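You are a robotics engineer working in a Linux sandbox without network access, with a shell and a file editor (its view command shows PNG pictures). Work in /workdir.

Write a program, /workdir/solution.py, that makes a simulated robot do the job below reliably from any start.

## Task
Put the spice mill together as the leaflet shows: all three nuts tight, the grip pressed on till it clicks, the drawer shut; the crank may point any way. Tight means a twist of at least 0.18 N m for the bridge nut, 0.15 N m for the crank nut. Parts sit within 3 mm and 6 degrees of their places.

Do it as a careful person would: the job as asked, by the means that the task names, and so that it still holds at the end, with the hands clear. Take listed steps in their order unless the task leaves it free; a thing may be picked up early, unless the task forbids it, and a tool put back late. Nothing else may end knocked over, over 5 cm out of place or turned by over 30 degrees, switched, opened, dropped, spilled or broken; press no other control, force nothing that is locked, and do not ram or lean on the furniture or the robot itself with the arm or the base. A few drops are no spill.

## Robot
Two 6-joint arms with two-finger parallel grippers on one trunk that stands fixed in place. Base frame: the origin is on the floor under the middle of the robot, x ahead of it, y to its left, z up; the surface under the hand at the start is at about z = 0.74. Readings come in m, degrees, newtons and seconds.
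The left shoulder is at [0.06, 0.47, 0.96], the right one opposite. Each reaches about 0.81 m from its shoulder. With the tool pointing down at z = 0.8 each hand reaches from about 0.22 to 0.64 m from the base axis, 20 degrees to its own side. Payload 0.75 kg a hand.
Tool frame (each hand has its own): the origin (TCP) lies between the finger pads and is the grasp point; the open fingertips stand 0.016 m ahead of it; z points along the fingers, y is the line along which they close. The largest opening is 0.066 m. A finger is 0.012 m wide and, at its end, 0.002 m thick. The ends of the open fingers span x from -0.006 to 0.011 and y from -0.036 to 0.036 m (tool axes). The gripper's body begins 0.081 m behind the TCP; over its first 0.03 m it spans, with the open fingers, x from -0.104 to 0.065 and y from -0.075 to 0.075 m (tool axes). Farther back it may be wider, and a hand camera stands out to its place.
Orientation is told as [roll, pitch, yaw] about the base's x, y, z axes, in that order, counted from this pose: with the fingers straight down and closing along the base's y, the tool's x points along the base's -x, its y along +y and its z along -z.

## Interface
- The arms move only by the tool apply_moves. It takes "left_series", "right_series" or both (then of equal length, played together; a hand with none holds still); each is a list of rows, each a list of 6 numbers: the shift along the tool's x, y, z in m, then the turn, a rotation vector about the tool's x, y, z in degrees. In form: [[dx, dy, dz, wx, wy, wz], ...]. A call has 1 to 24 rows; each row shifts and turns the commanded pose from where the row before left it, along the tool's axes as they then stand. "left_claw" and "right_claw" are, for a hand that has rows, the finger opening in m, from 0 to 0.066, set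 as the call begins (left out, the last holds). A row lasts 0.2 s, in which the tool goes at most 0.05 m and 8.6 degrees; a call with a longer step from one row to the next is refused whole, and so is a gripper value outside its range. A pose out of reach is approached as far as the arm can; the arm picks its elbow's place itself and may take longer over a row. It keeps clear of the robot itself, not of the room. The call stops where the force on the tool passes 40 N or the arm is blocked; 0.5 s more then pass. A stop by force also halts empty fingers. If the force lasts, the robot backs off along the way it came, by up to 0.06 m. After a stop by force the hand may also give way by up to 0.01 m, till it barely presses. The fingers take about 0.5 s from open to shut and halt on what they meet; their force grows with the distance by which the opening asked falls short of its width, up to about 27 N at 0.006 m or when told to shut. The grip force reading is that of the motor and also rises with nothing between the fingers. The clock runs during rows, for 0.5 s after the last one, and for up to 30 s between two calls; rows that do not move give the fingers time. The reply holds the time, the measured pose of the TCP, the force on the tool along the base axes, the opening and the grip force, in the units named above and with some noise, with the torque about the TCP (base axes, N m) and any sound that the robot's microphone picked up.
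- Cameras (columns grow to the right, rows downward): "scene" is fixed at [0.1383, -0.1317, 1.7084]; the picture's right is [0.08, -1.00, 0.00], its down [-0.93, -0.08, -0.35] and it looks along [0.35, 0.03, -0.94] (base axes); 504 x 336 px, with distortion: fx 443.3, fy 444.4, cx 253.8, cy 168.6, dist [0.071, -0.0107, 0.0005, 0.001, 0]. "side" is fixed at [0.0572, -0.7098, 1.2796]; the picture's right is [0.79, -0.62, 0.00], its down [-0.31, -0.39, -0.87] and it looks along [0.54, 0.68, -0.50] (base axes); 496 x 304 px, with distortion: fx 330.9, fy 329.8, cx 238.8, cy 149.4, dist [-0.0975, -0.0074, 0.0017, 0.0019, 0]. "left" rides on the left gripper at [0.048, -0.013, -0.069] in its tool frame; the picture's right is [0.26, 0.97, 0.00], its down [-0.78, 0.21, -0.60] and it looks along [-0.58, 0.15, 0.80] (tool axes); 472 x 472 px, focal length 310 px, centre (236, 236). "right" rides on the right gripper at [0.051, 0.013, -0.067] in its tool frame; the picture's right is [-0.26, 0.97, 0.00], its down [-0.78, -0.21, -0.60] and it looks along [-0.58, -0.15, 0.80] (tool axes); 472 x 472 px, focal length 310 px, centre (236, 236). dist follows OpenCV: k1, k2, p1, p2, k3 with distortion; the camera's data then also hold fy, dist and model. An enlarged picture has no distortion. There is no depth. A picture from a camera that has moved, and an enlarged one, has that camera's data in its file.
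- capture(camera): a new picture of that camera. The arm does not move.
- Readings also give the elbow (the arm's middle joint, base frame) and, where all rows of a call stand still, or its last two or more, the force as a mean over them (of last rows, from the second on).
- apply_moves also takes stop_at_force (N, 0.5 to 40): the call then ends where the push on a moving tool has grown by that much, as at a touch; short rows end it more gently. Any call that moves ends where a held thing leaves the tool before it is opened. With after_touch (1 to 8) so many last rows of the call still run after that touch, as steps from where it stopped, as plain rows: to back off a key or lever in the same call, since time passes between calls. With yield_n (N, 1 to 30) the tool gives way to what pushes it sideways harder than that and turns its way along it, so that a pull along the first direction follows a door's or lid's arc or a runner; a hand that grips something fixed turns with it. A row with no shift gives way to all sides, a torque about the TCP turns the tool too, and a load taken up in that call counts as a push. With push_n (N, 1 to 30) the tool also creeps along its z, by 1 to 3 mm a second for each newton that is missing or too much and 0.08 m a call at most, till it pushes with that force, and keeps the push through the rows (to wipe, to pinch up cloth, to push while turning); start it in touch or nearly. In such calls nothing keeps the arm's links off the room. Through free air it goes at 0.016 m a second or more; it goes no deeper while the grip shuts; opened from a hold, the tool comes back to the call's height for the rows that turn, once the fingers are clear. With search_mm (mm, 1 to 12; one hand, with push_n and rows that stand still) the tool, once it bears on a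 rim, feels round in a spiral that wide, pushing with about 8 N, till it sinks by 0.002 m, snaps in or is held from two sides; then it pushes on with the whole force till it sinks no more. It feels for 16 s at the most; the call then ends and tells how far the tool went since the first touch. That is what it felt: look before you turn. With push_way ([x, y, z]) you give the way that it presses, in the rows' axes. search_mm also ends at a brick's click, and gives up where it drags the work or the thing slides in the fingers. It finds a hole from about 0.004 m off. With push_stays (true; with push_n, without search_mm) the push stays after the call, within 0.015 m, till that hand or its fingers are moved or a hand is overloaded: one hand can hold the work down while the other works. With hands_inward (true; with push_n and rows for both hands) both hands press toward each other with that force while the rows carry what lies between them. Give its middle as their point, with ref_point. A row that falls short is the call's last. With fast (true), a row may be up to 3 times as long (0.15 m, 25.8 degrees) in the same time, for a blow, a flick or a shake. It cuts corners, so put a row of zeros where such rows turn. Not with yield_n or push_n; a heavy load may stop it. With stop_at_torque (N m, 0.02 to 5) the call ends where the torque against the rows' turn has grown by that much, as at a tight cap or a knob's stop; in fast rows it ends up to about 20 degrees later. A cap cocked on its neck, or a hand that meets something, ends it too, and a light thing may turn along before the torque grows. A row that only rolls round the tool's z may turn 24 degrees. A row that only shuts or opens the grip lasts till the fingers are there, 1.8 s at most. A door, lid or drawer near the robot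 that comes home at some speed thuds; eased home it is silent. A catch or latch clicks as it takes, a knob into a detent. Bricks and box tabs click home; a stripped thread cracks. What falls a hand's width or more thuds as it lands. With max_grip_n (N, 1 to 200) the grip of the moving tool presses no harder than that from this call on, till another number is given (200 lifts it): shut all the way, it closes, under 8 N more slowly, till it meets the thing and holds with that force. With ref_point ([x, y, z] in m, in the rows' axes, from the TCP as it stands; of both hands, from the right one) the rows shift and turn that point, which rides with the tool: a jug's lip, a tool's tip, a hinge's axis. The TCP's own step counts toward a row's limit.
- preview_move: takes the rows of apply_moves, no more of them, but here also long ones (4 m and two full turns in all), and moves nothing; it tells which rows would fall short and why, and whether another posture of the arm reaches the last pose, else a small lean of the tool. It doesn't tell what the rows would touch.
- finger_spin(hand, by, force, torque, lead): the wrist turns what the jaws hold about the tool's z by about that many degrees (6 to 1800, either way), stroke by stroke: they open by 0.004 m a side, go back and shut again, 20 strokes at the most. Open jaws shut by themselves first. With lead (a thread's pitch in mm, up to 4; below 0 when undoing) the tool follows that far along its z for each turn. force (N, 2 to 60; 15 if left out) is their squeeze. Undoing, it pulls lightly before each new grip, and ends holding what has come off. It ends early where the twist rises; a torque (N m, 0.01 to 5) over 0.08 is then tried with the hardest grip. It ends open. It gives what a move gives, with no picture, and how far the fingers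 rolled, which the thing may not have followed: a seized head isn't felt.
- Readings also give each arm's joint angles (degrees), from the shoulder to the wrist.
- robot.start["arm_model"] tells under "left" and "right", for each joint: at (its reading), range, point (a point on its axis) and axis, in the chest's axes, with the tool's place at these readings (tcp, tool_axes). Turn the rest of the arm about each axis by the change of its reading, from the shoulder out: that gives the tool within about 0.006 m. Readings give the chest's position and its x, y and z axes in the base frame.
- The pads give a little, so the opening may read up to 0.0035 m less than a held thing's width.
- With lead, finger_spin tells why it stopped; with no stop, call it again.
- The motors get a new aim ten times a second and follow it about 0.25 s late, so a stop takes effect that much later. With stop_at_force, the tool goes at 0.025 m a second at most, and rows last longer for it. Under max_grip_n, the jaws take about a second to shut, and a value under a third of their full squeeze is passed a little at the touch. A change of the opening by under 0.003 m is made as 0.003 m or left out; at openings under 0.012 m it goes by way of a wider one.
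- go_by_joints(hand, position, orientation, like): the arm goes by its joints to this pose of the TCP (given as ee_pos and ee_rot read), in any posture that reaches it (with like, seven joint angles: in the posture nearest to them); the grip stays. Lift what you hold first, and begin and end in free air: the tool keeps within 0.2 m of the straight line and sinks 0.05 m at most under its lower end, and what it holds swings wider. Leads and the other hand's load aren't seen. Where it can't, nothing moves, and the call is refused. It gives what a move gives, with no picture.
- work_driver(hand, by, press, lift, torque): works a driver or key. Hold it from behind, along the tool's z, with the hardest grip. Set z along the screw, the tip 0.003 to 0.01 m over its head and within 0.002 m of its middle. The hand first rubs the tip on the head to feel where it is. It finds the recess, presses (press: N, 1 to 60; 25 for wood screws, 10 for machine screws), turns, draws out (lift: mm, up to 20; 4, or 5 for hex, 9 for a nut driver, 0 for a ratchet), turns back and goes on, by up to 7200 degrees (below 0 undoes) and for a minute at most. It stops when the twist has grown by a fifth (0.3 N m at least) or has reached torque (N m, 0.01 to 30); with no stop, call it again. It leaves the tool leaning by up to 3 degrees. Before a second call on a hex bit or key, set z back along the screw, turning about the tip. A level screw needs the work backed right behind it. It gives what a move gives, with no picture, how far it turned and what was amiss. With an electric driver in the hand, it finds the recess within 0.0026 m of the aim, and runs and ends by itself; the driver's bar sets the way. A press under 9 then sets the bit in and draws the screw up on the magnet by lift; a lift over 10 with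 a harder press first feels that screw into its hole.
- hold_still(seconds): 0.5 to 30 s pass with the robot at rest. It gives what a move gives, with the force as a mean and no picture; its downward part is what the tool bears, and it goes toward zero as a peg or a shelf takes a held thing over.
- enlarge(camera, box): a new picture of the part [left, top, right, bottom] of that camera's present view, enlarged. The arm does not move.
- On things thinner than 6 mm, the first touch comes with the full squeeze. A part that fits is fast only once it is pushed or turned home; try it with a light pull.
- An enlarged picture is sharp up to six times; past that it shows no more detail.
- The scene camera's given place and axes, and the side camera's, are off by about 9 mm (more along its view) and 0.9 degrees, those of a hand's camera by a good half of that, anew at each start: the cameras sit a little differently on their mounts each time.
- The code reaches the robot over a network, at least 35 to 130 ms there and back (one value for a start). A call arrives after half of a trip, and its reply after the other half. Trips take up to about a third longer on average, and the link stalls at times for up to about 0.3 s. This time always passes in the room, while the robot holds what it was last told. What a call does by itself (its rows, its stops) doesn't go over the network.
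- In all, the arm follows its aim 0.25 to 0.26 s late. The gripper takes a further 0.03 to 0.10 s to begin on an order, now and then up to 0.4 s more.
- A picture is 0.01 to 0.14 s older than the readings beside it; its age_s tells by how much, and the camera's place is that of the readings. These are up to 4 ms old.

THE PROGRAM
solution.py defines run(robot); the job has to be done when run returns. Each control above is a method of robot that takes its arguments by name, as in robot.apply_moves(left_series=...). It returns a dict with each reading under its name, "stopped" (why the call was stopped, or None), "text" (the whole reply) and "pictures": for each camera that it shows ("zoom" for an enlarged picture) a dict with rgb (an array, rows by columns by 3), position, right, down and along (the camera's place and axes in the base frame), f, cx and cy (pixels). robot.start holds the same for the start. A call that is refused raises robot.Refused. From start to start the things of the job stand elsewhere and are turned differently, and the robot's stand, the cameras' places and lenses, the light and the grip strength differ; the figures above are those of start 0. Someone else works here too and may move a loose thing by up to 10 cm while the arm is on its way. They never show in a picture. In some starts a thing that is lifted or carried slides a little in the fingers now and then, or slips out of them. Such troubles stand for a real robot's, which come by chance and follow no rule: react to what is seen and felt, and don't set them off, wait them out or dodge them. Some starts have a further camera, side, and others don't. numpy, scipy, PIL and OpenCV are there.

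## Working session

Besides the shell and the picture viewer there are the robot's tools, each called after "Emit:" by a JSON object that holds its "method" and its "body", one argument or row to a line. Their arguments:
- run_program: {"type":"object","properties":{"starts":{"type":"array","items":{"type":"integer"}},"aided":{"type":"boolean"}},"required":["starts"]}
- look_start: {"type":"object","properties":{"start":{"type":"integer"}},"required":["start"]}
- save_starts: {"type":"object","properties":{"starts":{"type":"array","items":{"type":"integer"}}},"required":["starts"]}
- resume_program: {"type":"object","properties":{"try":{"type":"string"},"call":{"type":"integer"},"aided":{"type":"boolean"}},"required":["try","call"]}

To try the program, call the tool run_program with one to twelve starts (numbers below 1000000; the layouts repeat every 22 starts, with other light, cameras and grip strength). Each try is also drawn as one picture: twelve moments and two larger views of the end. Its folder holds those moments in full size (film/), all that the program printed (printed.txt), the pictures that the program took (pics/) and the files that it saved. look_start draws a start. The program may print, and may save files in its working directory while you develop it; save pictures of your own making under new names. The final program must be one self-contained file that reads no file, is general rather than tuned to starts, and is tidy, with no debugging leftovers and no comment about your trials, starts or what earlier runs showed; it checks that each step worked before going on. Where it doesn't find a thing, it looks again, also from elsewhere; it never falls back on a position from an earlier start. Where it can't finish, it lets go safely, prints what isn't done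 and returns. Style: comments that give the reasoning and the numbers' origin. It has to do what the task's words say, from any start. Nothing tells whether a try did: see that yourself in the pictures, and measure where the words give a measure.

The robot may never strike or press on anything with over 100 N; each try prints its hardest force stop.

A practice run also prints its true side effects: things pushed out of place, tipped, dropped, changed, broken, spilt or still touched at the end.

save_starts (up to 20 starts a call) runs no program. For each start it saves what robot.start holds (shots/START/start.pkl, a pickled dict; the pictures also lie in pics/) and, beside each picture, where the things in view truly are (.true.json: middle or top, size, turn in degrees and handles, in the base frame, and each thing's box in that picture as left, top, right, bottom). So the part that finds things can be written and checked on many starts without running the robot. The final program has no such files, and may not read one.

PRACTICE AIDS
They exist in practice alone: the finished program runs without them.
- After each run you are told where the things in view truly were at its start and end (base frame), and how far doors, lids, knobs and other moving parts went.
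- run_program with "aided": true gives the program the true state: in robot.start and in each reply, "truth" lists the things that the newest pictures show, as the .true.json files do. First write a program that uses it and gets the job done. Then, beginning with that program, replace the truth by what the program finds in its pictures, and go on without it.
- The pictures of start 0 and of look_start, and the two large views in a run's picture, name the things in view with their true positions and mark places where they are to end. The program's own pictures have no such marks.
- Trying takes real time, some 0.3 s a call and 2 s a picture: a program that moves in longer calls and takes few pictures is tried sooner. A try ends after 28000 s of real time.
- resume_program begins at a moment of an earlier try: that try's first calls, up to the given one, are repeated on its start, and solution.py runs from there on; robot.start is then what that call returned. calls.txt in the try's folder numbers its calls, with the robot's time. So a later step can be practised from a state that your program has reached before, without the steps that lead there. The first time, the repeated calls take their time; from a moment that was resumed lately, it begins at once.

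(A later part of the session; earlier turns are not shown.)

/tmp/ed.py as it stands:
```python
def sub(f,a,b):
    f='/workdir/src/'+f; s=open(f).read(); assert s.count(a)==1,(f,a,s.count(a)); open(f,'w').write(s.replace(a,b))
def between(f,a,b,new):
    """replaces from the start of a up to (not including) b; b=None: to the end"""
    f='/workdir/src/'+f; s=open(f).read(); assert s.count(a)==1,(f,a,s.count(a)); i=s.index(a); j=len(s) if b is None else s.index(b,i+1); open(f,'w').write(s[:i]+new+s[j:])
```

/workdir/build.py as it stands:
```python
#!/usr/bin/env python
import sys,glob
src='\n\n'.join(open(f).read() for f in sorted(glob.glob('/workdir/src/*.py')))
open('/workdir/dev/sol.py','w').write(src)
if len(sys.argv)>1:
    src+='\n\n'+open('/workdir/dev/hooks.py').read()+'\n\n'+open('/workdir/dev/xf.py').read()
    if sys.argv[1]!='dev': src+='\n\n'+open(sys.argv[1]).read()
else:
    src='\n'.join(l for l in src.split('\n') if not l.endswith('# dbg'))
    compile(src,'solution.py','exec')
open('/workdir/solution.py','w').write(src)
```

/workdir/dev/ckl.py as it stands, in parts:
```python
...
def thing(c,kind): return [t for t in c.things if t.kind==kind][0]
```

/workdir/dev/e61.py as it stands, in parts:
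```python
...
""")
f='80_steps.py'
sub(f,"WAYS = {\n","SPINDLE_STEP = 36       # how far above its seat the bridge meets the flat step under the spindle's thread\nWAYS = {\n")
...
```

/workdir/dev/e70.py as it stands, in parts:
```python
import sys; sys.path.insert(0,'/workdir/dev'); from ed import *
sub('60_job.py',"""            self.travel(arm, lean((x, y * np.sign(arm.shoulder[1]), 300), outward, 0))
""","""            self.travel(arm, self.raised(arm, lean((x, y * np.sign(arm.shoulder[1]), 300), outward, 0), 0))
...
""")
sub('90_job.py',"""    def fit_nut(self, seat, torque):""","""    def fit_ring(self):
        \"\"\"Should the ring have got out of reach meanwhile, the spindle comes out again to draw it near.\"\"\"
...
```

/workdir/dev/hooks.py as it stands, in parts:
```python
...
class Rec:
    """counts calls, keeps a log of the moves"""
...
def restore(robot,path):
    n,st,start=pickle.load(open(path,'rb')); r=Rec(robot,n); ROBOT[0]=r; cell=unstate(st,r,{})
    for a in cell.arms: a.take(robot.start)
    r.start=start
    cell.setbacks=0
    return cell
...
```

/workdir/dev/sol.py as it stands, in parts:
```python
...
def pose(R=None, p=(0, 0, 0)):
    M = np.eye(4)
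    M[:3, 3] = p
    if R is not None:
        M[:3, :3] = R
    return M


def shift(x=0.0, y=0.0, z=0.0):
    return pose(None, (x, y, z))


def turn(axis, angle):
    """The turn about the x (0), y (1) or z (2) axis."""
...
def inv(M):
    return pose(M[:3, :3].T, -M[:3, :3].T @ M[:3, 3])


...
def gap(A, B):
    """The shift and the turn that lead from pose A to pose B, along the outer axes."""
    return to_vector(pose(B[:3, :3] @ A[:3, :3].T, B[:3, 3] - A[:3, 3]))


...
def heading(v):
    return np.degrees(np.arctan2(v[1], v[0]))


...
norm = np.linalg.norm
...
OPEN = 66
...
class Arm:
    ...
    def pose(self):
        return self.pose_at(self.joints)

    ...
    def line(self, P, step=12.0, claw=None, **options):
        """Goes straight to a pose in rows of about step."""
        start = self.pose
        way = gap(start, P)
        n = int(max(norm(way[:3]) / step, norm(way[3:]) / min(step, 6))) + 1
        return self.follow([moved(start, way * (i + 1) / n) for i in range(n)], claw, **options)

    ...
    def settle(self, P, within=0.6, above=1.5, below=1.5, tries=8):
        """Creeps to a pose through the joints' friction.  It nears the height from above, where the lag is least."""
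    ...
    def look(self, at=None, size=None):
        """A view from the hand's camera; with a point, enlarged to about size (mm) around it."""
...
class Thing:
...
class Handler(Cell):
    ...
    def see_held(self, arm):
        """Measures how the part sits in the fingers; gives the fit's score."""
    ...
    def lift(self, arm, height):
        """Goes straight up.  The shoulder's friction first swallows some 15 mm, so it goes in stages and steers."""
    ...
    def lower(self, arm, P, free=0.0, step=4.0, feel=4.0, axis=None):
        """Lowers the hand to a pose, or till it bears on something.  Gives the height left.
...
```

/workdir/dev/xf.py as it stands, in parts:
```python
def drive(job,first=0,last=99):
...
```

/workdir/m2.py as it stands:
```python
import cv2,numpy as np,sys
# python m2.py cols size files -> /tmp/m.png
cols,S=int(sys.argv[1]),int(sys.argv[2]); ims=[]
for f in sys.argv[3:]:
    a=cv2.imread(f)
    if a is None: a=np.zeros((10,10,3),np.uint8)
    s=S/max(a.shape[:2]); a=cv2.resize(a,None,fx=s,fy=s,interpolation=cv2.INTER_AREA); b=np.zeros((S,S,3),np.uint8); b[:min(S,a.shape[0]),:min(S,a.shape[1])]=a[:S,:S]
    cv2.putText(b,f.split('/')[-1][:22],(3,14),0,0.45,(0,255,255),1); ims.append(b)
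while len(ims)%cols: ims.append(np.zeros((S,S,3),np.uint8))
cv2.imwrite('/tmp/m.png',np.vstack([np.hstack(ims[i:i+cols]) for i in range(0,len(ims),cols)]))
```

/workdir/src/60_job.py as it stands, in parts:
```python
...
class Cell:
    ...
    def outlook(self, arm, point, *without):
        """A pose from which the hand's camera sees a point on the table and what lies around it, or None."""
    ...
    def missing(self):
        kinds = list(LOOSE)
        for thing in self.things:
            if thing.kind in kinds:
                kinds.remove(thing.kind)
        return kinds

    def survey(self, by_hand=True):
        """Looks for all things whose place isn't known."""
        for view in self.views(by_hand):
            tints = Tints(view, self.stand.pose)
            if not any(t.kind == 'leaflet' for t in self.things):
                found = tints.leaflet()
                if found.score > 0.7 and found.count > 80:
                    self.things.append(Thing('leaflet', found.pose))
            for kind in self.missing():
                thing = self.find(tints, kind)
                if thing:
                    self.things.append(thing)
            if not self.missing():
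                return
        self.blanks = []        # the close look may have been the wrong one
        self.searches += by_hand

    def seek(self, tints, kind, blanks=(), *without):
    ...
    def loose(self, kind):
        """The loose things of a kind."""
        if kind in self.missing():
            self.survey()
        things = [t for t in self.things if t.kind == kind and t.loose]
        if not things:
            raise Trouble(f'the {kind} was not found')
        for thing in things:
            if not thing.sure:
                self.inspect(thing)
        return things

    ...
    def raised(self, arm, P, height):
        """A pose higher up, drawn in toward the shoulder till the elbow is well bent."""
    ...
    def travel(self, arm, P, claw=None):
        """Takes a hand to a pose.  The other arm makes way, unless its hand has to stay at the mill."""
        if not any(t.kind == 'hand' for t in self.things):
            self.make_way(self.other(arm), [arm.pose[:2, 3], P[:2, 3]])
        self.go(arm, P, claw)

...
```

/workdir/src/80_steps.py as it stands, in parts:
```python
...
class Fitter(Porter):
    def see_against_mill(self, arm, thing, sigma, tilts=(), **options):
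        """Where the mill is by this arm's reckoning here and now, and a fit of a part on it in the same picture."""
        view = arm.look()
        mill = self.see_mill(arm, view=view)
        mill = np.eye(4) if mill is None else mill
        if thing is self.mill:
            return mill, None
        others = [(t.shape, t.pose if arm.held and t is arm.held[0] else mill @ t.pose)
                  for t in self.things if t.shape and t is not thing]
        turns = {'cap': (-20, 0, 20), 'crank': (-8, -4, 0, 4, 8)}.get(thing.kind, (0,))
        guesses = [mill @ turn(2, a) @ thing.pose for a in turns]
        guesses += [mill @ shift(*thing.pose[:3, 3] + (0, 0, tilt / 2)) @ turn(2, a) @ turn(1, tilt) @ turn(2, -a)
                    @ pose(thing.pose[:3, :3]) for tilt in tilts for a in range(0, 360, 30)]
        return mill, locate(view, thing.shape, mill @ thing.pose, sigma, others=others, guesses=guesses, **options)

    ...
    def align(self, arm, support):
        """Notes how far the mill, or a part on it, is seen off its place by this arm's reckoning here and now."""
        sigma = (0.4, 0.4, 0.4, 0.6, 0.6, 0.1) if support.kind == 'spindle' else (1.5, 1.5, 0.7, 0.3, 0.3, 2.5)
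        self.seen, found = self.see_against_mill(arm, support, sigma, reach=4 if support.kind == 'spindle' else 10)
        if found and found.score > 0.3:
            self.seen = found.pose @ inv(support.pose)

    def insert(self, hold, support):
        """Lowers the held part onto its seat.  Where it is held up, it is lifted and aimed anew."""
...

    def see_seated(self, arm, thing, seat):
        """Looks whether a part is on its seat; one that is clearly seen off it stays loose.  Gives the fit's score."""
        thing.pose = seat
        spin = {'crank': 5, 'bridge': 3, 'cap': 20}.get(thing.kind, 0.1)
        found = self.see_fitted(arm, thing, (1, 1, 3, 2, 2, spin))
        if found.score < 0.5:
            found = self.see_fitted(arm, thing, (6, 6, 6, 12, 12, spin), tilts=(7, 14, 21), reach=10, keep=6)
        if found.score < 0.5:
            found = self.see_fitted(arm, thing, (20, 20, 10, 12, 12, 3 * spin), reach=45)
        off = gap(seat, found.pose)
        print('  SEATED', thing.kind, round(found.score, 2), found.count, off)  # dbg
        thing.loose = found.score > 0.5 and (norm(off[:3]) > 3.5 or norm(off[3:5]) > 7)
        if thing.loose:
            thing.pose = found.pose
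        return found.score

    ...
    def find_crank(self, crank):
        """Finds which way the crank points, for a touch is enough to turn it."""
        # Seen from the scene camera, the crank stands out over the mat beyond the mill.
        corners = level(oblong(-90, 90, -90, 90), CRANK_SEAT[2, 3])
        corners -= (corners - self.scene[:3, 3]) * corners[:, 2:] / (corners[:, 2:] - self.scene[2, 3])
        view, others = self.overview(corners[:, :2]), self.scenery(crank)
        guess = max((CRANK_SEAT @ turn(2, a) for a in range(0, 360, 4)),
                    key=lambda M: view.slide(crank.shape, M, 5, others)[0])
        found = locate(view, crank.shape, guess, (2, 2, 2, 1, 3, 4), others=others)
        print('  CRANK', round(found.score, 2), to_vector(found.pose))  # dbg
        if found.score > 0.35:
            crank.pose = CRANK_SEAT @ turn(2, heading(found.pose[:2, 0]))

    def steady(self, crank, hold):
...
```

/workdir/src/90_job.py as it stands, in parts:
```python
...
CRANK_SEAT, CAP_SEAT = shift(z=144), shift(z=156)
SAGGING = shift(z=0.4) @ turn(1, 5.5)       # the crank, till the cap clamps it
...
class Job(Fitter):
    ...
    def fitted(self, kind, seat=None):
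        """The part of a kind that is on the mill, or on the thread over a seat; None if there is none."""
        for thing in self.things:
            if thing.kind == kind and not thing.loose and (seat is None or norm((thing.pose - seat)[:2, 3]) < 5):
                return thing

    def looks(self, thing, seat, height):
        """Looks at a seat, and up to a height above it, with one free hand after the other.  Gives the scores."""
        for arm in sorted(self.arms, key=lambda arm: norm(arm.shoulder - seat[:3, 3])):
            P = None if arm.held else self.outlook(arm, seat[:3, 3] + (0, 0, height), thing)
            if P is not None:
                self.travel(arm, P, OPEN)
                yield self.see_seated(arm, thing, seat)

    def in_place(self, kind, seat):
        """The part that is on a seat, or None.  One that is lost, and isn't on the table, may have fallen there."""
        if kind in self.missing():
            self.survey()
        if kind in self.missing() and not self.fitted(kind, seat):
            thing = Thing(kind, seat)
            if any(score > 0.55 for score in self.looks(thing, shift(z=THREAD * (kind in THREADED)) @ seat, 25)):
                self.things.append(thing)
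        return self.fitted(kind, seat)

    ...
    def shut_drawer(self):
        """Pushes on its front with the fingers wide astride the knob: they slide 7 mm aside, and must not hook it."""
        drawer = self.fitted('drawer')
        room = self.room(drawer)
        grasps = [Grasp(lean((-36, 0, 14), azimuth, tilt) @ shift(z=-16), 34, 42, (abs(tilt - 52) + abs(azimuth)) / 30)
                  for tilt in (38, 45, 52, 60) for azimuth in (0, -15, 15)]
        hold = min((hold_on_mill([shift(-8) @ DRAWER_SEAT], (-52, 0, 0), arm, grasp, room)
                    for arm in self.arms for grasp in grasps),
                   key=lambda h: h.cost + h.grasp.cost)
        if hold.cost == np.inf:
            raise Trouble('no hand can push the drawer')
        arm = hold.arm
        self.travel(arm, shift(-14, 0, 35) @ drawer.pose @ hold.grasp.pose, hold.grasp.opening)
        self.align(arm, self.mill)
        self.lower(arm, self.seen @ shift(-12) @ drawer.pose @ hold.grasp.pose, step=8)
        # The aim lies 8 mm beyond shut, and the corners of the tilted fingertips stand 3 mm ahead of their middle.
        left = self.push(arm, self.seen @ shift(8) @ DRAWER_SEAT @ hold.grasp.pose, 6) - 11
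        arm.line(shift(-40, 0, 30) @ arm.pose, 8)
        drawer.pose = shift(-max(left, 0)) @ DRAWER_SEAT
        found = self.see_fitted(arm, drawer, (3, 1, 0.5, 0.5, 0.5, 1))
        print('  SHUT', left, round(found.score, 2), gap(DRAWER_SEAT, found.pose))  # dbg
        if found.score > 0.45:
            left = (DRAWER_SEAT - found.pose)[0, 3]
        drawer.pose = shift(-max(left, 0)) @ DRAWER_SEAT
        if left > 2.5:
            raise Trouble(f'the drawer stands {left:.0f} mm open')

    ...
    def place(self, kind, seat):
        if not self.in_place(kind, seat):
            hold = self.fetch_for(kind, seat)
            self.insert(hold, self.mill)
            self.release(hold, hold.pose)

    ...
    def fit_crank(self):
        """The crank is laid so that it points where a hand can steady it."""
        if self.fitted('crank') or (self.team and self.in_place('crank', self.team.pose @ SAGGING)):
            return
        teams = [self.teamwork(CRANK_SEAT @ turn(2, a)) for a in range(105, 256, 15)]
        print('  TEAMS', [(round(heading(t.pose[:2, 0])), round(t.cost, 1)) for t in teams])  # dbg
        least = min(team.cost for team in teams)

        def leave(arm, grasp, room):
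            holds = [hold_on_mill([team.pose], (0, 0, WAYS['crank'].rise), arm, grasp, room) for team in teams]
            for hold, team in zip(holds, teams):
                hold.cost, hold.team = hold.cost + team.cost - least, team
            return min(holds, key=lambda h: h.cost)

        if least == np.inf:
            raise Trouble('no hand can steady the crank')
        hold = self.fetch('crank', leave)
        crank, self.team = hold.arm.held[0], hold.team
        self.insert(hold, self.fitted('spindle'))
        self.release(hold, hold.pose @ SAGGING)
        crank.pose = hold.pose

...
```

```bash
cd /workdir; for s in 136 158 21 137 145 159 153 150; do echo "== $s"; grep -h "Trying\|LEFT bridge\|LEFT cap\|SEATED spindle\|PLAN bridge\|PLAN cap" runs/056_start$s/printed.txt | cut -c1-110; done
```

```text
== 136
  SEATED spindle 0.82 93 [-0.28  0.18  0.05  0.36  0.4  -0.  ]
Trying to put the ring burr on: the ring slipped out of the fingers.
Trying to put the ring burr on: the ring slipped out of the fingers.
PLAN bridge right 1.5 1.2 [-46.36   0.    18.36] 45 [  0.    0.  109.5   0.    0.   90. ]
  LEFT bridge 55.5 -0.2 [-0.31 -0.43 -0.25 -0.29  0.45  0.2 ]
  LEFT bridge 36 -1.1 [ 0.58 -0.35 -1.12  0.28  0.37 -0.21]
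Trying to put the bridge on: the bridge did not go into its place.
PLAN bridge right 0.1 0.2 [-3.08  0.   20.46] 20 [ -40. -175.    0.    0.    0.    0.] right 1.8 2.3 [-15.09  
Trying to put the bridge on: the bridge slipped out of the fingers.
PLAN bridge right 0.1 0.2 [-3.08  0.   20.46] 20 [ -40. -175.    0.    0.    0.    0.] right 1.8 2.3 [-15.09  
  LEFT bridge 55.5 -1.8 [-0.27  1.63 -1.75 -2.94  0.64  0.97]
  LEFT bridge 36 -0.7 [-0.17  1.32 -0.66  0.19 -0.42 -0.21]
  LEFT bridge 22 0.8 [ 0.18 -0.12  0.78 -0.18 -0.23  0.22]
  SEATED spindle 0.56 21 [ 0.1  -0.13  0.02 -0.52 -0.38 -0.  ]
Trying to put the crank on: the crank was not seen in its place.
Trying to put the crank on: the crank is not where it seemed to be.
Trying to put the crank on: the crank is not where it seemed to be.
Trying to put the crank on: the crank is not where it seemed to be.
Trying to put the crank on: the crank is not where it seemed to be.
Trying to put the crank on: the crank is not where it seemed to be.
Trying to put the crank on: the crank is not where it seemed to be.
Trying to put the crank on: the crank is not where it seemed to be.
Trying to put the crank on: the crank is not where it seemed to be.
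Trying to put the crank on: the crank is not where it seemed to be.
Trying to put the crank on: the crank slipped out of the fingers.
Trying to put the crank on: the hand did not get to the crank.
PLAN cap right 0.6 3.3 [-6.36  0.   17.36] 45 [  0.     0.   156.     0.     0.    76.85]
  LEFT cap 7.5 6.1 [ 0.35  0.18  6.1   0.35  0.24 -0.09]
== 158
  SEATED spindle 0.85 98 [-0.41 -0.23  0.1   0.23  0.51 -0.  ]
PLAN bridge right 1.4 2.3 [-36.36   0.    18.36] 45 [  0.    0.  109.5   0.    0.   90. ]
PLAN bridge right 0.1 0.2 [-3.08  0.   20.46] 20 [ -40. -175.    0.    0.    0.    0.] right 1.8 2.2 [-15.09  
Trying to put the bridge on: the bridge slipped out of the fingers.
PLAN bridge right 0.2 0.2 [-3.08  0.   20.46] 20 [ -40. -175.    0.    0.    0.    0.] right 1.8 2.2 [-15.09  
  LEFT bridge 55.5 -10.9 [  0.58  -1.69 -10.9   -0.66   0.56   0.17]
  LEFT bridge 36 -5.0 [-1.36  0.32 -4.99  0.22  0.05 -0.5 ]
  LEFT bridge 22 -0.1 [ 0.01  0.7  -0.08 -0.14  0.57  0.17]
  SEATED spindle 0.52 22 [ 0.09  0.02  0.03 -0.06 -0.16  0.  ]
PLAN cap right 0.7 3.3 [-6.36  0.   17.36] 45 [  0.     0.   156.     0.     0.    76.95]
Trying to tighten the crank nut: the cap slipped out of the fingers.
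PLAN cap right 0.6 3.3 [-6.36  0.   17.36] 45 [  0.     0.   156.     0.     0.    76.95]
  LEFT cap 7.5 6.2 [ 0.03 -0.05  6.24 -0.11  0.83  0.67]
== 21
  SEATED spindle 0.73 69 [-0.08  0.52  0.23  0.2   0.09  0.  ]
Trying to put the ring burr on: the ring slipped out of the fingers.
PLAN bridge left 0.4 1.0 [-3.08  0.   20.46] 20 [  0.    0.  109.5  -0.   -0.  -90. ]
  LEFT bridge 55.5 0.6 [ 1.86 -1.79  0.6  -0.2  -0.45  0.22]
  LEFT bridge 36 -1.3 [-0.02  0.12 -1.35  0.13  0.19 -0.14]
  LEFT bridge 22 -0.2 [ 0.39 -0.84 -0.22 -0.16 -0.07  0.24]
  SEATED spindle 0.62 16 [-0.06  0.47  0.8   0.83  0.22 -0.  ]
Trying to run the first bridge nut down: the nut slipped out of the fingers.
Trying to run the first bridge nut down: the nut is not where it was.
PLAN cap left 0.6 0.4 [-3.08  0.   19.46] 20 [  0.     0.   156.     0.     0.    30.09]
  LEFT cap 7.5 6.3 [ 0.61  0.8   6.28 -0.02 -0.48 -0.11]
== 137
  SEATED spindle 0.72 98 [-0.22  0.08  0.32 -0.26  0.18  0.  ]
Trying to put the ring burr on: the ring slipped out of the fingers.
Trying to put the ring burr on: the ring slipped out of the fingers.
PLAN bridge right 0.7 2.2 [-20.36   0.    18.36] 45 [  0.    0.  109.5   0.    0.   90. ]
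  LEFT bridge 55.5 -6.7 [ 0.39 -0.95 -6.73 -0.48  0.47  0.3 ]
  LEFT bridge 36 0.6 [ 0.38  0.69  0.59 -0.14 -0.08  0.23]
  LEFT bridge 22 0.7 [-1.07 -0.33  0.71 -0.62  0.54  0.54]
  SEATED spindle 0.57 23 [ 0.22  0.15 -0.94  0.09 -0.42 -0.  ]
Trying to run the first bridge nut down: the nut slipped out of the fingers.
PLAN cap right 0.6 2.6 [-6.36  0.   17.36] 45 [  0.     0.   156.     0.     0.    82.12]
PLAN cap right 1.5 2.6 [-6.36  0.   17.36] 45 [  0.     0.   156.     0.     0.    82.12]
  LEFT cap 7.5 5.1 [-0.02  2.41  5.11  0.51  0.43 -0.72]
== 145
  SEATED spindle 0.7 68 [-1.35  0.9   1.81  2.8   4.41 -0.  ]
PLAN bridge right 0.2 1.2 [-3.08  0.   20.46] 20 [  0.    0.  109.5   0.    0.   90. ]
  LEFT bridge 55.5 -7.4 [-0.46  0.01 -7.35 -0.19  0.25  0.02]
  LEFT bridge 36 -7.1 [-0.6   1.04 -7.08  0.01  0.06  0.2 ]
  LEFT bridge 22 0.8 [-0.24 -1.    0.78  0.18  0.62  0.25]
  SEATED spindle 0.62 22 [ 0.1  -0.19 -0.03 -0.37 -0.25 -0.  ]
Trying to tighten the second bridge nut: the nut slipped out of the fingers.
PLAN cap right 0.0 1.2 [-3.08  0.   19.46] 20 [  0.     0.   156.     0.     0.   108.24]
  LEFT cap 7.5 5.5 [-0.51  0.13  5.53 -0.62  0.6   0.21]
== 159
  SEATED spindle 0.76 98 [-0.12 -0.31  0.42 -0.34  0.15 -0.  ]
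PLAN bridge right 0.7 2.4 [-14.36   0.    18.36] 45 [  0.    0.  109.5   0.    0.   90. ]
  LEFT bridge 55.5 -2.6 [ 0.57  0.03 -2.64 -1.25  0.72  0.33]
  LEFT bridge 36 -8.5 [ 0.1  -1.34 -8.49 -0.54  1.04  0.27]
  LEFT bridge 22 0.7 [ 0.35 -0.85  0.74 -0.04  0.16  0.06]
  SEATED spindle 0.63 22 [ 1.68 -2.43  0.23 -2.57 -2.25 -0.04]
Trying to run the first bridge nut down: the nut slipped out of the fingers.
PLAN cap right 0.6 2.5 [-6.36  0.   17.36] 45 [  0.     0.   156.     0.     0.    82.27]
  LEFT cap 7.5 5.3 [-0.47 -1.    5.3  -0.63 -0.09  0.07]
== 153
  SEATED spindle 0.63 76 [-0.56  0.56  2.55  0.47  0.92 -0.  ]
Trying to put the ring burr on: the ring did not go into its place.
PLAN bridge left 0.4 1.0 [-3.08  0.   20.46] 20 [  0.    0.  109.5  -0.   -0.  -90. ]
  LEFT bridge 55.5 -0.1 [ 0.22  0.61 -0.07  0.08 -0.07  0.04]
  LEFT bridge 36 -0.5 [ 0.1  -1.22 -0.55  0.04 -0.16 -0.13]
  LEFT bridge 22 -0.3 [-0.23  0.21 -0.3   0.29  0.03  0.04]
  SEATED spindle 0.62 17 [-0.22  0.07  0.14  0.07  0.32 -0.  ]
PLAN cap left 0.5 0.4 [-3.08  0.   19.46] 20 [  0.     0.   156.     0.     0.    30.18]
  LEFT cap 7.5 5.4 [ 0.57 -0.12  5.38 -0.15 -0.19  0.12]
== 150
  SEATED spindle 0.73 96 [-0.57 -0.03  0.02  0.07  0.47 -0.  ]
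PLAN bridge right 0.1 0.2 [-1.56  0.   20.86] 10 [-115. -275.    0.    0.    0.   60.] right 1.9 2.2 [-29.09  
  LEFT bridge 55.5 -18.5 [ -1.19   0.28 -18.48   0.07  -0.43  -0.01]
  LEFT bridge 36 -1.0 [-0.49  0.46 -1.03  0.87 -0.69  0.49]
  LEFT bridge 22 1.0 [-1.14  1.36  1.02 -0.4  -0.59  0.41]
  SEATED spindle 0.67 22 [ 0.12 -0.24 -0.02 -0.32 -0.2  -0.  ]
PLAN cap right 0.6 4.5 [-6.36  0.   17.36] 45 [  0.    0.  156.    0.    0.   76.4]
  LEFT cap 7.5 6.5 [-0.57  0.38  6.5  -0.15  0.2  -0.39]
```

```bash
cd /workdir; awk '/==== STEP 10/,/==== STEP 11/' runs/056_start136/printed.txt | grep -v "sink\|see .* mill" | cut -c1-150 | head -70
```

```text
==== STEP 10 put the crank on call 984 t 1436.2
  TEAMS [(105, inf), (120, np.float64(4.2)), (135, np.float64(4.7)), (150, np.float64(4.6)), (165, np.float64(5.0)), (180, np.float64(6.1)), (-165, np
PLAN crank left 0.6 0.8 [ 6.36 -0.   16.86] 45 [  0.   0. 144.   0.   0. 120.]
   see 990 crank 0.88 n219 d [ 0.11  0.04  0.1  -0.75 -0.1  -0.2 ]
   see 992 crank 0.85 n256 d [ 0.49 -0.29  0.59 -0.94 -0.47  0.04]
before [ 0.2  -0.3   0.53  0.04  0.15  0.22]
width 20.400000000000002 [ 0.31 -0.39  0.43  0.04  0.15  0.12]
   see 1002 crank 0.83 n240 d [ 0.18 -0.39 -0.55  1.34  2.73 -0.53]
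   see 1002 crank 0.83 n239 d [ 0.19 -0.39 -0.57  1.36  2.75 -0.52]
   see 1008 spindle 0.74 n29 d [ 0.06  0.03 -0.03 -0.06  0.01 -0.  ]
   see 1009 crank 0.78 n255 d [-0.82  0.85  0.2   1.47 -2.32 -0.31]
   see 1009 crank 0.80 n256 d [-0.81  0.84  0.2   1.51 -2.39 -0.33]
    wiggle [-3.    2.08  7.38  1.32  0.66 -0.52] 0.6 [-0.1 -0.2 -2.7]
  LEFT crank 19.5 0.5 [-2.33  1.4   0.51  1.48  0.95 -0.67]
   see 1025 crank 0.82 n250 d [-0.02  0.21  0.12  0.24 -0.75 -0.01]
   see 1025 crank 0.82 n252 d [-0.01  0.19  0.09  0.22 -0.7  -0.02]
  FOLLOWED [-3.16  2.25  1.    1.73  0.13 -0.6 ]
   see 1028 crank 0.29 n167 d [ 0.71 -0.18  0.11  1.22 -1.84  3.1 ]
   see 1029 crank 0.34 n172 d [-0.93  1.52  1.27  0.66 -1.44  0.96]
   see 1030 crank 0.29 n79 d [ -2.31 -26.49   4.62  23.8    7.67   6.25]
  SEATED crank 0.29 79 [ -2.31 -26.49   4.62  23.8    7.67   6.25]
Trying to put the crank on: the crank was not seen in its place.
  askew crank 0.0 0.19 [-46.39  66.01  10.99  87.34 -19.35  19.71]
survey crank 0.0 None
  askew crank 0.34 0.48 [ -78.01 -317.05   15.26 -154.5   -29.19  -17.73]
survey crank 0.34 [ -79.19 -331.71   11.     65.16  -75.35  -75.35]
  TEAMS [(105, inf), (120, np.float64(4.2)), (135, np.float64(4.7)), (150, np.float64(4.6)), (165, np.float64(5.0)), (180, np.float64(6.1)), (-165, np
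  askew crank 0.0 0.0 None
inspect crank 0.0 None
Trying to put the crank on: the crank is not where it seemed to be.
  askew crank 0.0 0.18 [-47.72  66.16  18.49  85.26 -29.16  29.55]
survey crank 0.0 None
  askew crank 0.12 0.48 [ -23.35 -325.76   23.55   -0.53   84.5   129.56]
survey crank 0.48 [ -23.35 -325.76   23.55   -0.53   84.5   129.56]
  TEAMS [(105, inf), (120, np.float64(4.2)), (135, np.float64(4.7)), (150, np.float64(4.6)), (165, np.float64(5.0)), (180, np.float64(6.1)), (-165, np
  askew crank 0.0 0.0 None
inspect crank 0.0 None
Trying to put the crank on: the crank is not where it seemed to be.
  askew crank 0.0 0.19 [-46.29  66.    10.99  87.24 -19.67  20.03]
survey crank 0.0 None
  askew crank 0.24 0.26 [ -84.85 -310.64   10.32  -56.39  -43.85   38.49]
survey crank 0.24 [ -93.31 -301.24   -0.      0.      0.    -44.06]
  askew crank 0.0 0.13 [-39.94  68.23  22.81  80.29   4.68  -5.8 ]
survey crank 0.0 None
  askew crank 0.0 0.11 [ -23.99  -55.76    8.65    5.81  -73.93 -162.11]
survey crank 0.0 None
  askew crank 0.0 0.17 [  10.73   88.43   29.29   10.4    71.31 -148.01]
survey crank 0.0 None
  askew crank 0.0 0.0 None
survey crank 0.0 None
  askew crank 0.62 1.0 [ -79.54  213.99   32.08 -121.56   20.54    7.3 ]
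survey crank 1.0 [ -79.54  213.99   32.08 -121.56   20.54    7.3 ]
  TEAMS [(105, inf), (120, np.float64(4.2)), (135, np.float64(4.7)), (150, np.float64(4.6)), (165, np.float64(5.0)), (180, np.float64(6.1)), (-165, np
  askew crank 0.0 0.0 None
inspect crank 0.0 None
Trying to put the crank on: the crank is not where it seemed to be.
  askew crank 0.0 0.18 [-59.32  66.23  18.48  87.47 -18.22  18.26]
survey crank 0.0 None
  askew crank 0.31 0.64 [  -6.35 -315.17   30.81   30.8   148.17  -90.34]
survey crank 0.64 [  -6.35 -315.17   30.81   30.8   148.17  -90.34]
  TEAMS [(105, inf), (120, np.float64(4.2)), (135, np.float64(4.7)), (150, np.float64(4.6)), (165, np.float64(5.0)), (180, np.float64(6.1)), (-165, np
  askew crank 0.0 0.0 None
inspect crank 0.0 None
Trying to put the crank on: the crank is not where it seemed to be.
  askew crank 0.0 0.18 [-46.3   66.    10.99  87.39 -19.27  19.66]
survey crank 0.0 None
  askew crank 0.23 0.5 [-111.25 -284.79   17.48  -63.15   31.17  -29.57]
survey crank 0.5 [-111.25 -284.79   17.48  -63.15   31.17  -29.57]
  TEAMS [(105, inf), (120, np.float64(4.2)), (135, np.float64(4.7)), (150, np.float64(4.6)), (165, np.float64(5.0)), (180, np.float64(6.1)), (-165, np
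  askew crank 0.0 0.0 None
```

```bash
cd /workdir; awk '/==== STEP 10/,/==== STEP 11/' runs/056_start136/printed.txt | grep -v "sink\|see .* mill\|TEAMS\|0.0 None" | cut -c1-130 | tail -n +62 | head -60; cd runs/056_start136; grep -n "^10[0-2][0-9] " moves.txt | cut -c1-200 | sed -n 4,26p; python /workdir/m2.py 4 330 d1008_spindle.jpg d1009_crank.jpg d1025_crank.jpg d1028_crank.jpg
```

```text
  askew crank 0.15 0.48 [ -16.73 -340.16   25.48  -53.07 -136.92   83.25]
survey crank 0.48 [ -16.73 -340.16   25.48  -53.07 -136.92   83.25]
Trying to put the crank on: the crank is not where it seemed to be.
  askew crank 0.0 0.19 [-47.59  66.18  18.49  85.3  -29.32  29.77]
  askew crank 0.14 0.65 [ -95.38 -306.82   10.75  -71.3   -32.32    2.19]
survey crank 0.65 [ -95.38 -306.82   10.75  -71.3   -32.32    2.19]
Trying to put the crank on: the crank is not where it seemed to be.
  askew crank 0.0 0.18 [-46.35  65.97  10.99  87.09 -19.71  20.  ]
  askew crank 0.21 0.21 [ -39.34 -312.63   21.07    2.79  157.     78.41]
survey crank 0.21 [ -99.33 -381.64   11.    -89.31  -13.1    13.1 ]
  askew crank 0.0 0.13 [-46.93  67.05  18.35  80.56  -5.06   5.84]
  askew crank 0.0 0.11 [  3.92  90.52  58.79 -10.61 146.05 -36.85]
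  askew crank 0.0 0.18 [  10.86   88.22   28.96   10.25   71.14 -148.45]
survey crank 0.15 [ -29.87  228.71   11.      3.72 -125.56 -125.56]
  askew crank 0.0 0.09 [-53.44 -68.3   18.4  -82.45  -7.96  -9.4 ]
  askew crank 0.0 0.07 [-14.28 -77.54  38.55 -17.52  94.25 131.79]
   see 1266 crank 0.37 n79 d [ 0.86  1.37 -0.62  0.02 -0.24  2.67]
   see 1267 crank 0.71 n79 d [ -2.22  -4.46   9.92 -15.15 -17.9    9.26]
  SEATED crank 0.71 79 [ -2.21  -4.46   9.92 -15.13 -17.9    9.27]
PLAN crank left 0.6 0.5 [ 3.08 -0.   18.96] 20 [-141.05  278.15    0.      0.      0.     40.  ] left 0.6 0.8 [ 6.36 -0.   16.86] 
CARRY crank left 0.6 0.5 [   3.08   -0.     18.96 -177.27    0.     31.26] [-141.05  278.15    0.      0.      0.     40.  ]
   see 1271 crank 0.20 n208 d [ 6.55 11.92 -0.08 -0.04  0.03  2.82]
   see 1273 crank 0.23 n228 d [ 0.16  2.78 -4.07  0.03  0.18  1.12]
before [-0.51 -0.02 -0.44  0.13  0.31 -0.  ]
width 19.599999999999998 [-5.67 -5.97 -0.35  0.27  0.18 -0.98]
   ! 1283 {'stopped': 'stopped in row 4 (left hand): the held thing left the tool; the commanded pose is now the measured one', 's
Trying to put the crank on: the crank slipped out of the fingers.
  askew crank 0.0 0.39 [-46.54  66.01  11.    87.16 -20.21  20.6 ]
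  askew crank 0.04 0.13 [-28.89  63.54   7.37 -38.18 -18.08   6.35]
survey crank 0.04 [ -22.52 -278.51   11.     66.39   73.61   73.61]
  askew crank 0.0 0.12 [  14.49   70.93   33.9    15.19  107.76 -127.88]
  askew crank 0.0 0.12 [  0.17  92.31  62.48 -11.94 140.76 -36.18]
  askew crank 0.12 0.17 [  25.13   77.39   16.02    1.91   76.29 -160.37]
survey crank 0.12 [ 295.05 -283.6    37.37   60.68  159.41   -5.31]
  askew crank 0.0 0.05 [-105.09   47.12   19.3    44.29    7.39    3.19]
  askew crank 0.0 0.09 [-80.04 -68.21  18.39 -81.21 -17.07 -20.22]
  askew crank 0.0 0.09 [ -9.32 -71.23  17.96   3.24 104.28 143.83]
   see 1329 crank 0.81 n78 d [-1.04 -0.35  3.35  0.48 -0.96 -3.1 ]
  SEATED crank 0.81 78 [-1.04 -0.34  3.35  0.47 -0.97 -3.1 ]
PLAN crank left 0.6 0.6 [ 7.09 -0.   16.04] 52 [  0.   0. 144.   0.   0. 120.]
   see 1333 crank 0.89 n201 d [ 0.46  0.7  -2.8   0.05 -0.45 -0.53]
   see 1335 crank 0.70 n252 d [-0.16  0.27 -2.38  0.38 -0.12  0.03]
before [ 0.06  1.85 -5.05  0.29  0.29  0.14]
Trying to put the crank on: the hand did not get to the crank.
  askew crank 0.0 0.35 [-59.3   66.22  18.47  87.59 -17.88  18.1 ]
  askew crank 0.0 0.13 [-29.31  62.91   7.72 -39.83 -20.34   7.55]
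  askew crank 0.0 0.13 [-57.27  68.06  18.33  79.16 -17.    19.93]
  askew crank 0.0 0.11 [  5.68  88.84  56.26 -12.34 139.18 -35.37]
  askew crank 0.0 0.07 [-106.42   40.06   26.26   43.96   14.86    6.55]
  askew crank 0.0 0.38 [146.17 137.73  14.82  63.09 117.57  78.72]
  askew crank 0.0 0.1 [  -4.24  -60.26   21.69   26.02 -134.56   95.92]
   see 1391 crank 0.79 n79 d [-1.24 -0.31  3.32  0.29 -1.13 -3.39]
  SEATED crank 0.79 79 [-1.25 -0.31  3.32  0.29 -1.13 -3.39]
PLAN crank left 0.6 0.6 [ 7.09 -0.   16.04] 52 [  0.   0. 144.   0.   0. 120.]
   see 1395 crank 0.88 n204 d [ 0.84  0.76 -2.51  0.25 -0.41 -0.24]
   see 1397 crank 0.74 n251 d [-0.01  0.28 -2.41  0.56  0.03 -0.01]
before [-0.42 -0.48 -0.94  0.12  0.01 -0.25]
width 20.400000000000002 [ 0.47 -0.78  0.38 -0.42 -0.3  -0.47]
   see 1409 crank 0.48 n268 d [ 0.23 -0.01  0.44  1.4  -2.71 -0.58]
   see 1409 crank 0.73 n245 d [ 0.3  -0.74  0.38 -1.88  1.75 -1.68]
826:1004 1474.0 apply l 12 [-117.5   93.9   20.2  -37.3   -1.1  -42.5] {} -> [0.5622, 0.0046, 0.9755] [1.1, -47.5, -57.8] F [-4.0, 3.3, -0.5] T [0.0, 0.06, 0.0] w 0.0204 33.1 
827:1005 1476.2 apply l 8 [ 1.7  6.  43.   0.   0.9 -0.6] {} -> [0.5865, -0.0186, 0.9444] [1.0, -46.7, -56.9] F [-4.6, 4.5, -0.5] T [-0.07, 0.02, 0.03] w 0.0204 32.7 
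828:1006 1477.4 apply l 3 [ 7.5 -1.4  4.2  0.8  0.8 -0. ] {} -> [0.5841, -0.0208, 0.9415] [0.2, -46.8, -57.0] F [0.5, 0.1, 0.4] T [0.09, 0.02, 0.0] w 0.0204 33.1 
829:1007 1478.5 apply l 2 [ 5.8  1.9  1.8 -0.1  0.8 -0.1] {} -> [0.5825, -0.0178, 0.9311] [0.0, -45.6, -56.9] F [-0.3, -0.5, -0.2] T [-0.03, 0.05, 0.02] w 0.0204 32.8 
830:1010 1480.0 apply l 2 [-1.   3.   1.   1.4 -1.2 -2.2] {'stop_at_force': 15} -> [0.586, -0.0148, 0.9297] [-3.4, -46.1, -53.8] F [-3.5, 3.0, 0.7] T [0.07, 0.04, -0.01] w 0.0204 33.3 
831:1011 1481.0 apply l 2 [-1.4 -1.5  1.6  0.1 -0.5 -0.1] {'stop_at_force': 15} -> [0.5871, -0.0174, 0.9307] [-4.0, -46.7, -53.4] F [-4.8, 4.3, -0.6] T [-0.03, -0.02, 0.03] w 0.0204 33.5 
832:1012 1482.0 apply l 1 [ 0.4 -1.  -0.4 -0.1  0.3  0.2] {'stop_at_force': 15} -> [0.5875, -0.0173, 0.9293] [-3.9, -46.6, -53.4] F [2.3, -1.6, 0.3] T [0.02, 0.06, -0.02] w 0.0204 33.1 
833:1013 1482.8 apply l 1 [ 0.5 -1.4 -0.4  0.   0.3  0.2] {'stop_at_force': 15} -> [0.588, -0.017, 0.928] [-3.6, -46.7, -53.5] F [3.9, -2.6, 3.9] T [0.04, 0.08, 0.0] w 0.0204 33.3 
834:1014 1483.8 apply l 2 [ 0.6 -1.9 -0.5  0.2  0.3  0.1] {'stop_at_force': 15} -> [0.5878, -0.0171, 0.928] [-3.8, -46.6, -53.1] F [2.0, -1.2, 4.1] T [-0.02, -0.12, 0.04] w 0.0204 32.7 
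835:1015 1484.6 apply l 1 [ 0.5 -1.7 -0.5  0.3  0.2  0.4] {'stop_at_force': 15} -> [0.5864, -0.0165, 0.9281] [-3.8, -46.3, -53.4] F [3.4, -1.8, 3.5] T [-0.08, -0.02, 0.03] w 0.0204 33.0 
836:1016 1485.8 apply l 3 [ 1.8 -0.7  2.5  0.1 -0.1  0.2] {} -> [0.5862, -0.0166, 0.9281] [-3.5, -46.3, -53.7] F [5.2, -3.3, 3.6] T [0.0, 0.05, -0.01] w 0.0204 32.9 
837:1017 1486.8 apply l 2 [ 2.3  0.1  2.   0.   0.2 -0.1] {} -> [0.5866, -0.0175, 0.9279] [-3.3, -46.6, -53.8] F [4.6, -2.5, 4.8] T [0.02, -0.01, -0.04] w 0.0204 32.4 
838:1018 1487.9 apply l 2 [ 2.3  0.1  2.   0.   0.2 -0.1] {} -> [0.5863, -0.0173, 0.9279] [-3.1, -46.7, -54.2] F [0.0, 1.1, 4.5] T [-0.05, -0.08, 0.08] w 0.0204 32.2 
839:1019 1488.9 apply l 2 [ 2.3  0.1  2.   0.   0.2 -0.1] {} -> [0.5864, -0.0171, 0.9278] [-3.4, -46.7, -54.0] F [1.2, -0.2, 5.7] T [-0.09, -0.05, 0.0] w 0.0204 32.8 
840:1020 1494.4 apply l 24 [-0.1 -0.5  0.   0.   0.  -0. ] {'stop_at_force': 18} -> [0.583, -0.0155, 0.9166] [-3.3, -45.1, -54.4] F [-0.1, -0.2, -2.7] T [-0.11, -0.14, 0.04] w 0.0204 33.2 
841:1021 1495.4 apply l 2 [ 2.3  0.1  2.   0.   0.2 -0.1] {} -> [0.5834, -0.0158, 0.9176] [-3.3, -45.1, -54.5] F [-0.5, -0.1, 0.8] T [0.05, 0.04, 0.0] w 0.0204 32.6 
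842:1022 1496.4 apply l 2 [ 2.3  0.1  2.   0.   0.2 -0.1] {} -> [0.5833, -0.0164, 0.9156] [-3.2, -45.3, -54.5] F [0.9, -1.1, 1.0] T [0.01, 0.0, -0.01] w 0.0204 32.9 
843:1023 1497.6 apply l 3 [ 2.1  0.1  2.1  0.   0.1 -0. ] {} -> [0.5836, -0.0163, 0.9139] [-3.3, -45.1, -54.5] F [-2.3, 2.3, -0.6] T [-0.1, -0.09, 0.05] w 0.0204 32.8 
844:1024 1498.8 apply l 3 [ 2.1  0.2  2.1  0.   0.1 -0. ] {} -> [0.5837, -0.0162, 0.9097] [-3.5, -44.8, -54.4] F [-2.1, 3.4, 0.1] T [-0.05, -0.05, 0.02] w 0.0204 33.1 
845:1026 1500.4 apply l 2 [0. 0. 0. 0. 0. 0.] {'left_claw': 0.032} -> [0.5816, -0.0184, 0.9094] [-3.6, -44.9, -54.4] F [1.8, -1.1, -0.5] T [0.07, 0.02, -0.02] w 0.0325 0.0 
846:1027 1503.0 apply l 10 [ -9.5  -0.3 -53.5  -0.1   0.   -0. ] {} -> [0.5633, 0.0046, 0.9355] [-4.4, -43.6, -53.9] F [5.1, -3.6, -0.1] T [0.0, -0.03, 0.02] w 0.0325 0.1 
```

View /tmp/m.png

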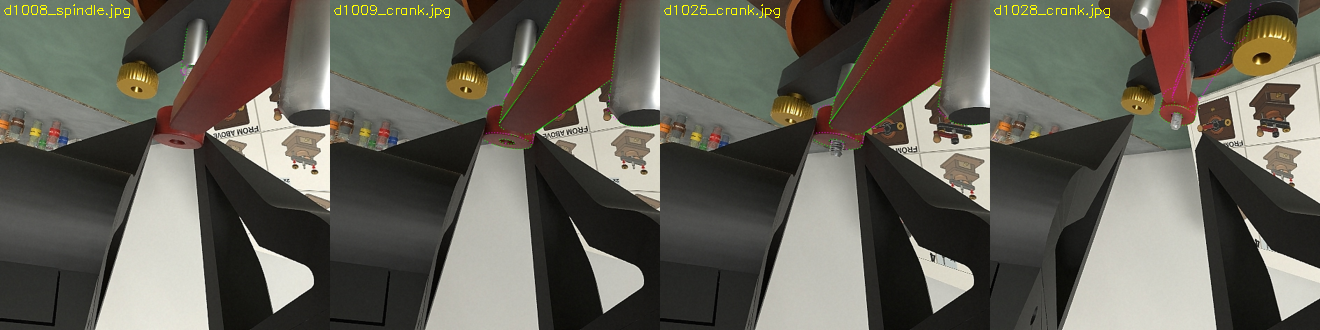

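```bash
cd /workdir; python - <<'E'
import sys; sys.path.insert(0,'/workdir/dev')
from ed import *
sub('60_job.py','''        self.blanks = []        # the close look may have been the wrong one
        self.searches += by_hand
''','''        if by_hand:
            self.blanks = []        # the close look may have been the wrong one
            self.searches += 1
''')
sub('90_job.py','''        if kind in self.missing():
            self.survey()
        if kind in self.missing() and not self.fitted(kind, seat):''','''        if kind in self.missing():
            self.survey(by_hand=False)
        if kind in self.missing() and not self.fitted(kind, seat):''')
sub('90_job.py','''        if self.fitted('crank') or (self.team and self.in_place('crank', self.team.pose @ SAGGING)):
            return
''','''        crank = Thing('crank', CRANK_SEAT)
        if 'crank' in self.missing() and self.find_crank(crank):        # it had only swung round
            crank.loose = False
            self.things.append(crank)
        if self.fitted('crank'):
            return
''')
sub('80_steps.py','''        """Finds which way the crank points, for a touch is enough to turn it."""''','''        """Finds which way the crank points, for a touch is enough to turn it.  Tells whether it was seen."""''')
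sub('80_steps.py','''        if found.score > 0.35:
            crank.pose = CRANK_SEAT @ turn(2, heading(found.pose[:2, 0]))
''','''        if found.score > 0.45:
            crank.pose = CRANK_SEAT @ turn(2, heading(found.pose[:2, 0]))
        return found.score > 0.45
''')
sub('80_steps.py','''    def see_against_mill(self, arm, thing, sigma, tilts=(), **options):
        """Where the mill is by this arm's reckoning here and now, and a fit of a part on it in the same picture."""''','''    def see_against_mill(self, arm, thing, sigma, tilts=(), enlarged=(), **options):
        """Where the mill is by this arm's reckoning here and now, and a fit of a part on it from the same place."""''')
sub('80_steps.py','''            return mill, None
        others =''','''            return mill, None
        view = arm.look(*enlarged) if enlarged else view
        others =''')
between('80_steps.py','''    def see_seated(self, arm, thing, seat):''','''        if thing.loose:
            thing.pose = found.pose''','''    def see_seated(self, arm, thing, seat, enlarged=()):
        """Looks whether a part is on its seat; one that is clearly seen off it stays loose.  Gives the fit's score."""
        thing.pose, see = seat, partial(self.see_fitted, arm, thing, enlarged=enlarged)
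        spin = {'crank': 5, 'bridge': 3, 'cap': 20}.get(thing.kind, 0.1)
        found = see((1, 1, 3, 2, 2, spin))
        if found.score < 0.5:
            found = see((6, 6, 6, 12, 12, spin), tilts=(7, 14, 21), reach=10, keep=6)
        if found.score < 0.5:
            found = see((20, 20, 10, 12, 12, 3 * spin), reach=45)
        off = gap(seat, found.pose)
        print('  SEATED', thing.kind, round(found.score, 2), found.count, off)  # dbg
        # From above, a height is only seen to 3 mm; a part that is caught on something stands 10 mm too high or more.
        thing.loose = found.score > 0.5 and (norm(off[:2]) > 3.5 or abs(off[2]) > 5.5 or norm(off[3:5]) > 7)
''')
between('90_job.py','''        """Looks at a seat, and up to a height''','''    def in_place(self''','''        """Looks at a part on its seat, around a height above that, with each free hand in turn.  Gives the scores."""
        point = seat[:3, 3] + (0, 0, height)
        for arm in sorted(self.arms, key=lambda arm: norm(arm.shoulder - point)):
            P = None if arm.held else self.outlook(arm, point, thing)
            if P is not None:
                self.travel(arm, P, OPEN)
                yield self.see_seated(arm, thing, seat, (point, 2 * thing.shape.radius + 50))

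''')
E
grep -n "self.team" src/*.py; cat > dev/x60.py <<'E'
def run(robot):
    robot=Rec(robot)
    job=restore(robot.r,'/workdir/runs/056_start145/ck_5.pkl')
    real=job.insert
    def bad(hold,support):
        job.insert=real
        arm=hold.arm; job.seen=np.eye(4)
        tool=lambda h,x=0: job.seen@shift(x,0,h)@hold.pose@inv(arm.held[1])
        job.travel(arm,job.raised(arm,tool(61,22),22)); arm.line(tool(71,22),6)
        job.align(arm,job.mill); job.see_held(arm)
        job.lower(arm,tool(33,22),step=6,feel=0); arm.settle(tool(33,0),1,3,5)
        for k in range(3):
            job.align(arm,job.mill); job.see_held(arm)
            job.lower(arm,tool(26),step=3,feel=0); arm.settle(tool(24.5),0.5,3,np.inf,6)
            left=job.lower(arm,tool(1.5),18.5,3,4,job.seen); print('BAD left',left)
            if left<3: break
            job.lift(arm,8)
    job.insert=bad
    drive(job,6,6)
E
grep -n "def restore" -A14 dev/hooks.py; grep CHECKPOINT runs/056_start145/printed.txt | sed -n 5,7p; grep -A3 "LEFT bridge 22" runs/056_start145/printed.txt | head -5
```

```text
src/90_job.py:198:        teams = [self.teamwork(CRANK_SEAT @ turn(2, a)) for a in range(105, 256, 15)]
src/90_job.py:211:        crank, self.team = hold.arm.held[0], hold.team
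src/90_job.py:220:        if abs(gap(crank.pose, self.team.pose)[5]) > 15:
src/90_job.py:221:            team = self.teamwork(crank.pose)
src/90_job.py:222:            self.team = team if team.cost < np.inf else self.team
src/90_job.py:223:        holder, turner = self.team.arm, self.other(self.team.arm)
src/90_job.py:228:            hand = Thing('hand', self.team.pose @ self.team.grasp.pose)
src/90_job.py:233:            self.steady(crank, self.team)
81:def restore(robot,path):
82-    n,st,start=pickle.load(open(path,'rb')); r=Rec(robot,n); ROBOT[0]=r; cell=unstate(st,r,{})
83-    for a in cell.arms: a.take(robot.start)
84-    r.start=start
85-    cell.setbacks=0
86-    return cell
87-T0=time.time()
88-def again(f,*a):
89-    try: return f(*a)
90-    except Trouble as e: print('TROUBLE',e); return f(*a)
91-_tinit=Tints.__init__
92-def _t2(s,view,stand,area=MAT):
93-    _tinit(s,view,stand,area)
94-    if ROBOT[0] and ROBOT[0].n>20: pickle.dump(dict(rgb=view.rgb,f=view.f,centre=view.centre,camera=view.camera,blockers=[(KIND.get(id(x),'finger%d'%(x is FINGER_MASKS[1])),M) for x,M in view.blockers],area=area,stand=stand),open(f't{ROBOT[0].n:04d}.pkl','wb'))
95-Tints.__init__=_t2
CHECKPOINT 4 call 308 t 361.4 wall 469
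CHECKPOINT 5 call 403 t 472.0 wall 647
CHECKPOINT 6 call 504 t 587.9 wall 814
  LEFT bridge 22 0.8 [-0.24 -1.    0.78  0.18  0.62  0.25]
   see 498 bridge 0.78 n168 d [ 0.09 -0.06 -0.03 -0.08 -0.16 -0.07]
   see 498 bridge 0.83 n167 d [ 0.1  -0.05 -0.03 -0.07 -0.16 -0.09]
  FOLLOWED [-0.81 -0.78  0.78  0.12  0.38  0.14]
```

```bash
cd /workdir; python - <<'E'
import sys; sys.path.insert(0,'/workdir/dev')
from ed import *
sub('90_job.py',"if 'crank' in self.missing() and self.find_crank(crank):        # it had only swung round","if self.team and 'crank' in self.missing() and self.find_crank(crank):      # it had only swung round")
E
sed -i 's/    robot=Rec(robot)\n//' dev/x60.py; python - <<'E'
s=open('/workdir/dev/x60.py').read().replace("    robot=Rec(robot)\n","").replace("robot.r,","robot,")
open('/workdir/dev/x60.py','w').write(s)
E
./build.py dev/x60.py
```

```text
(no output)
```

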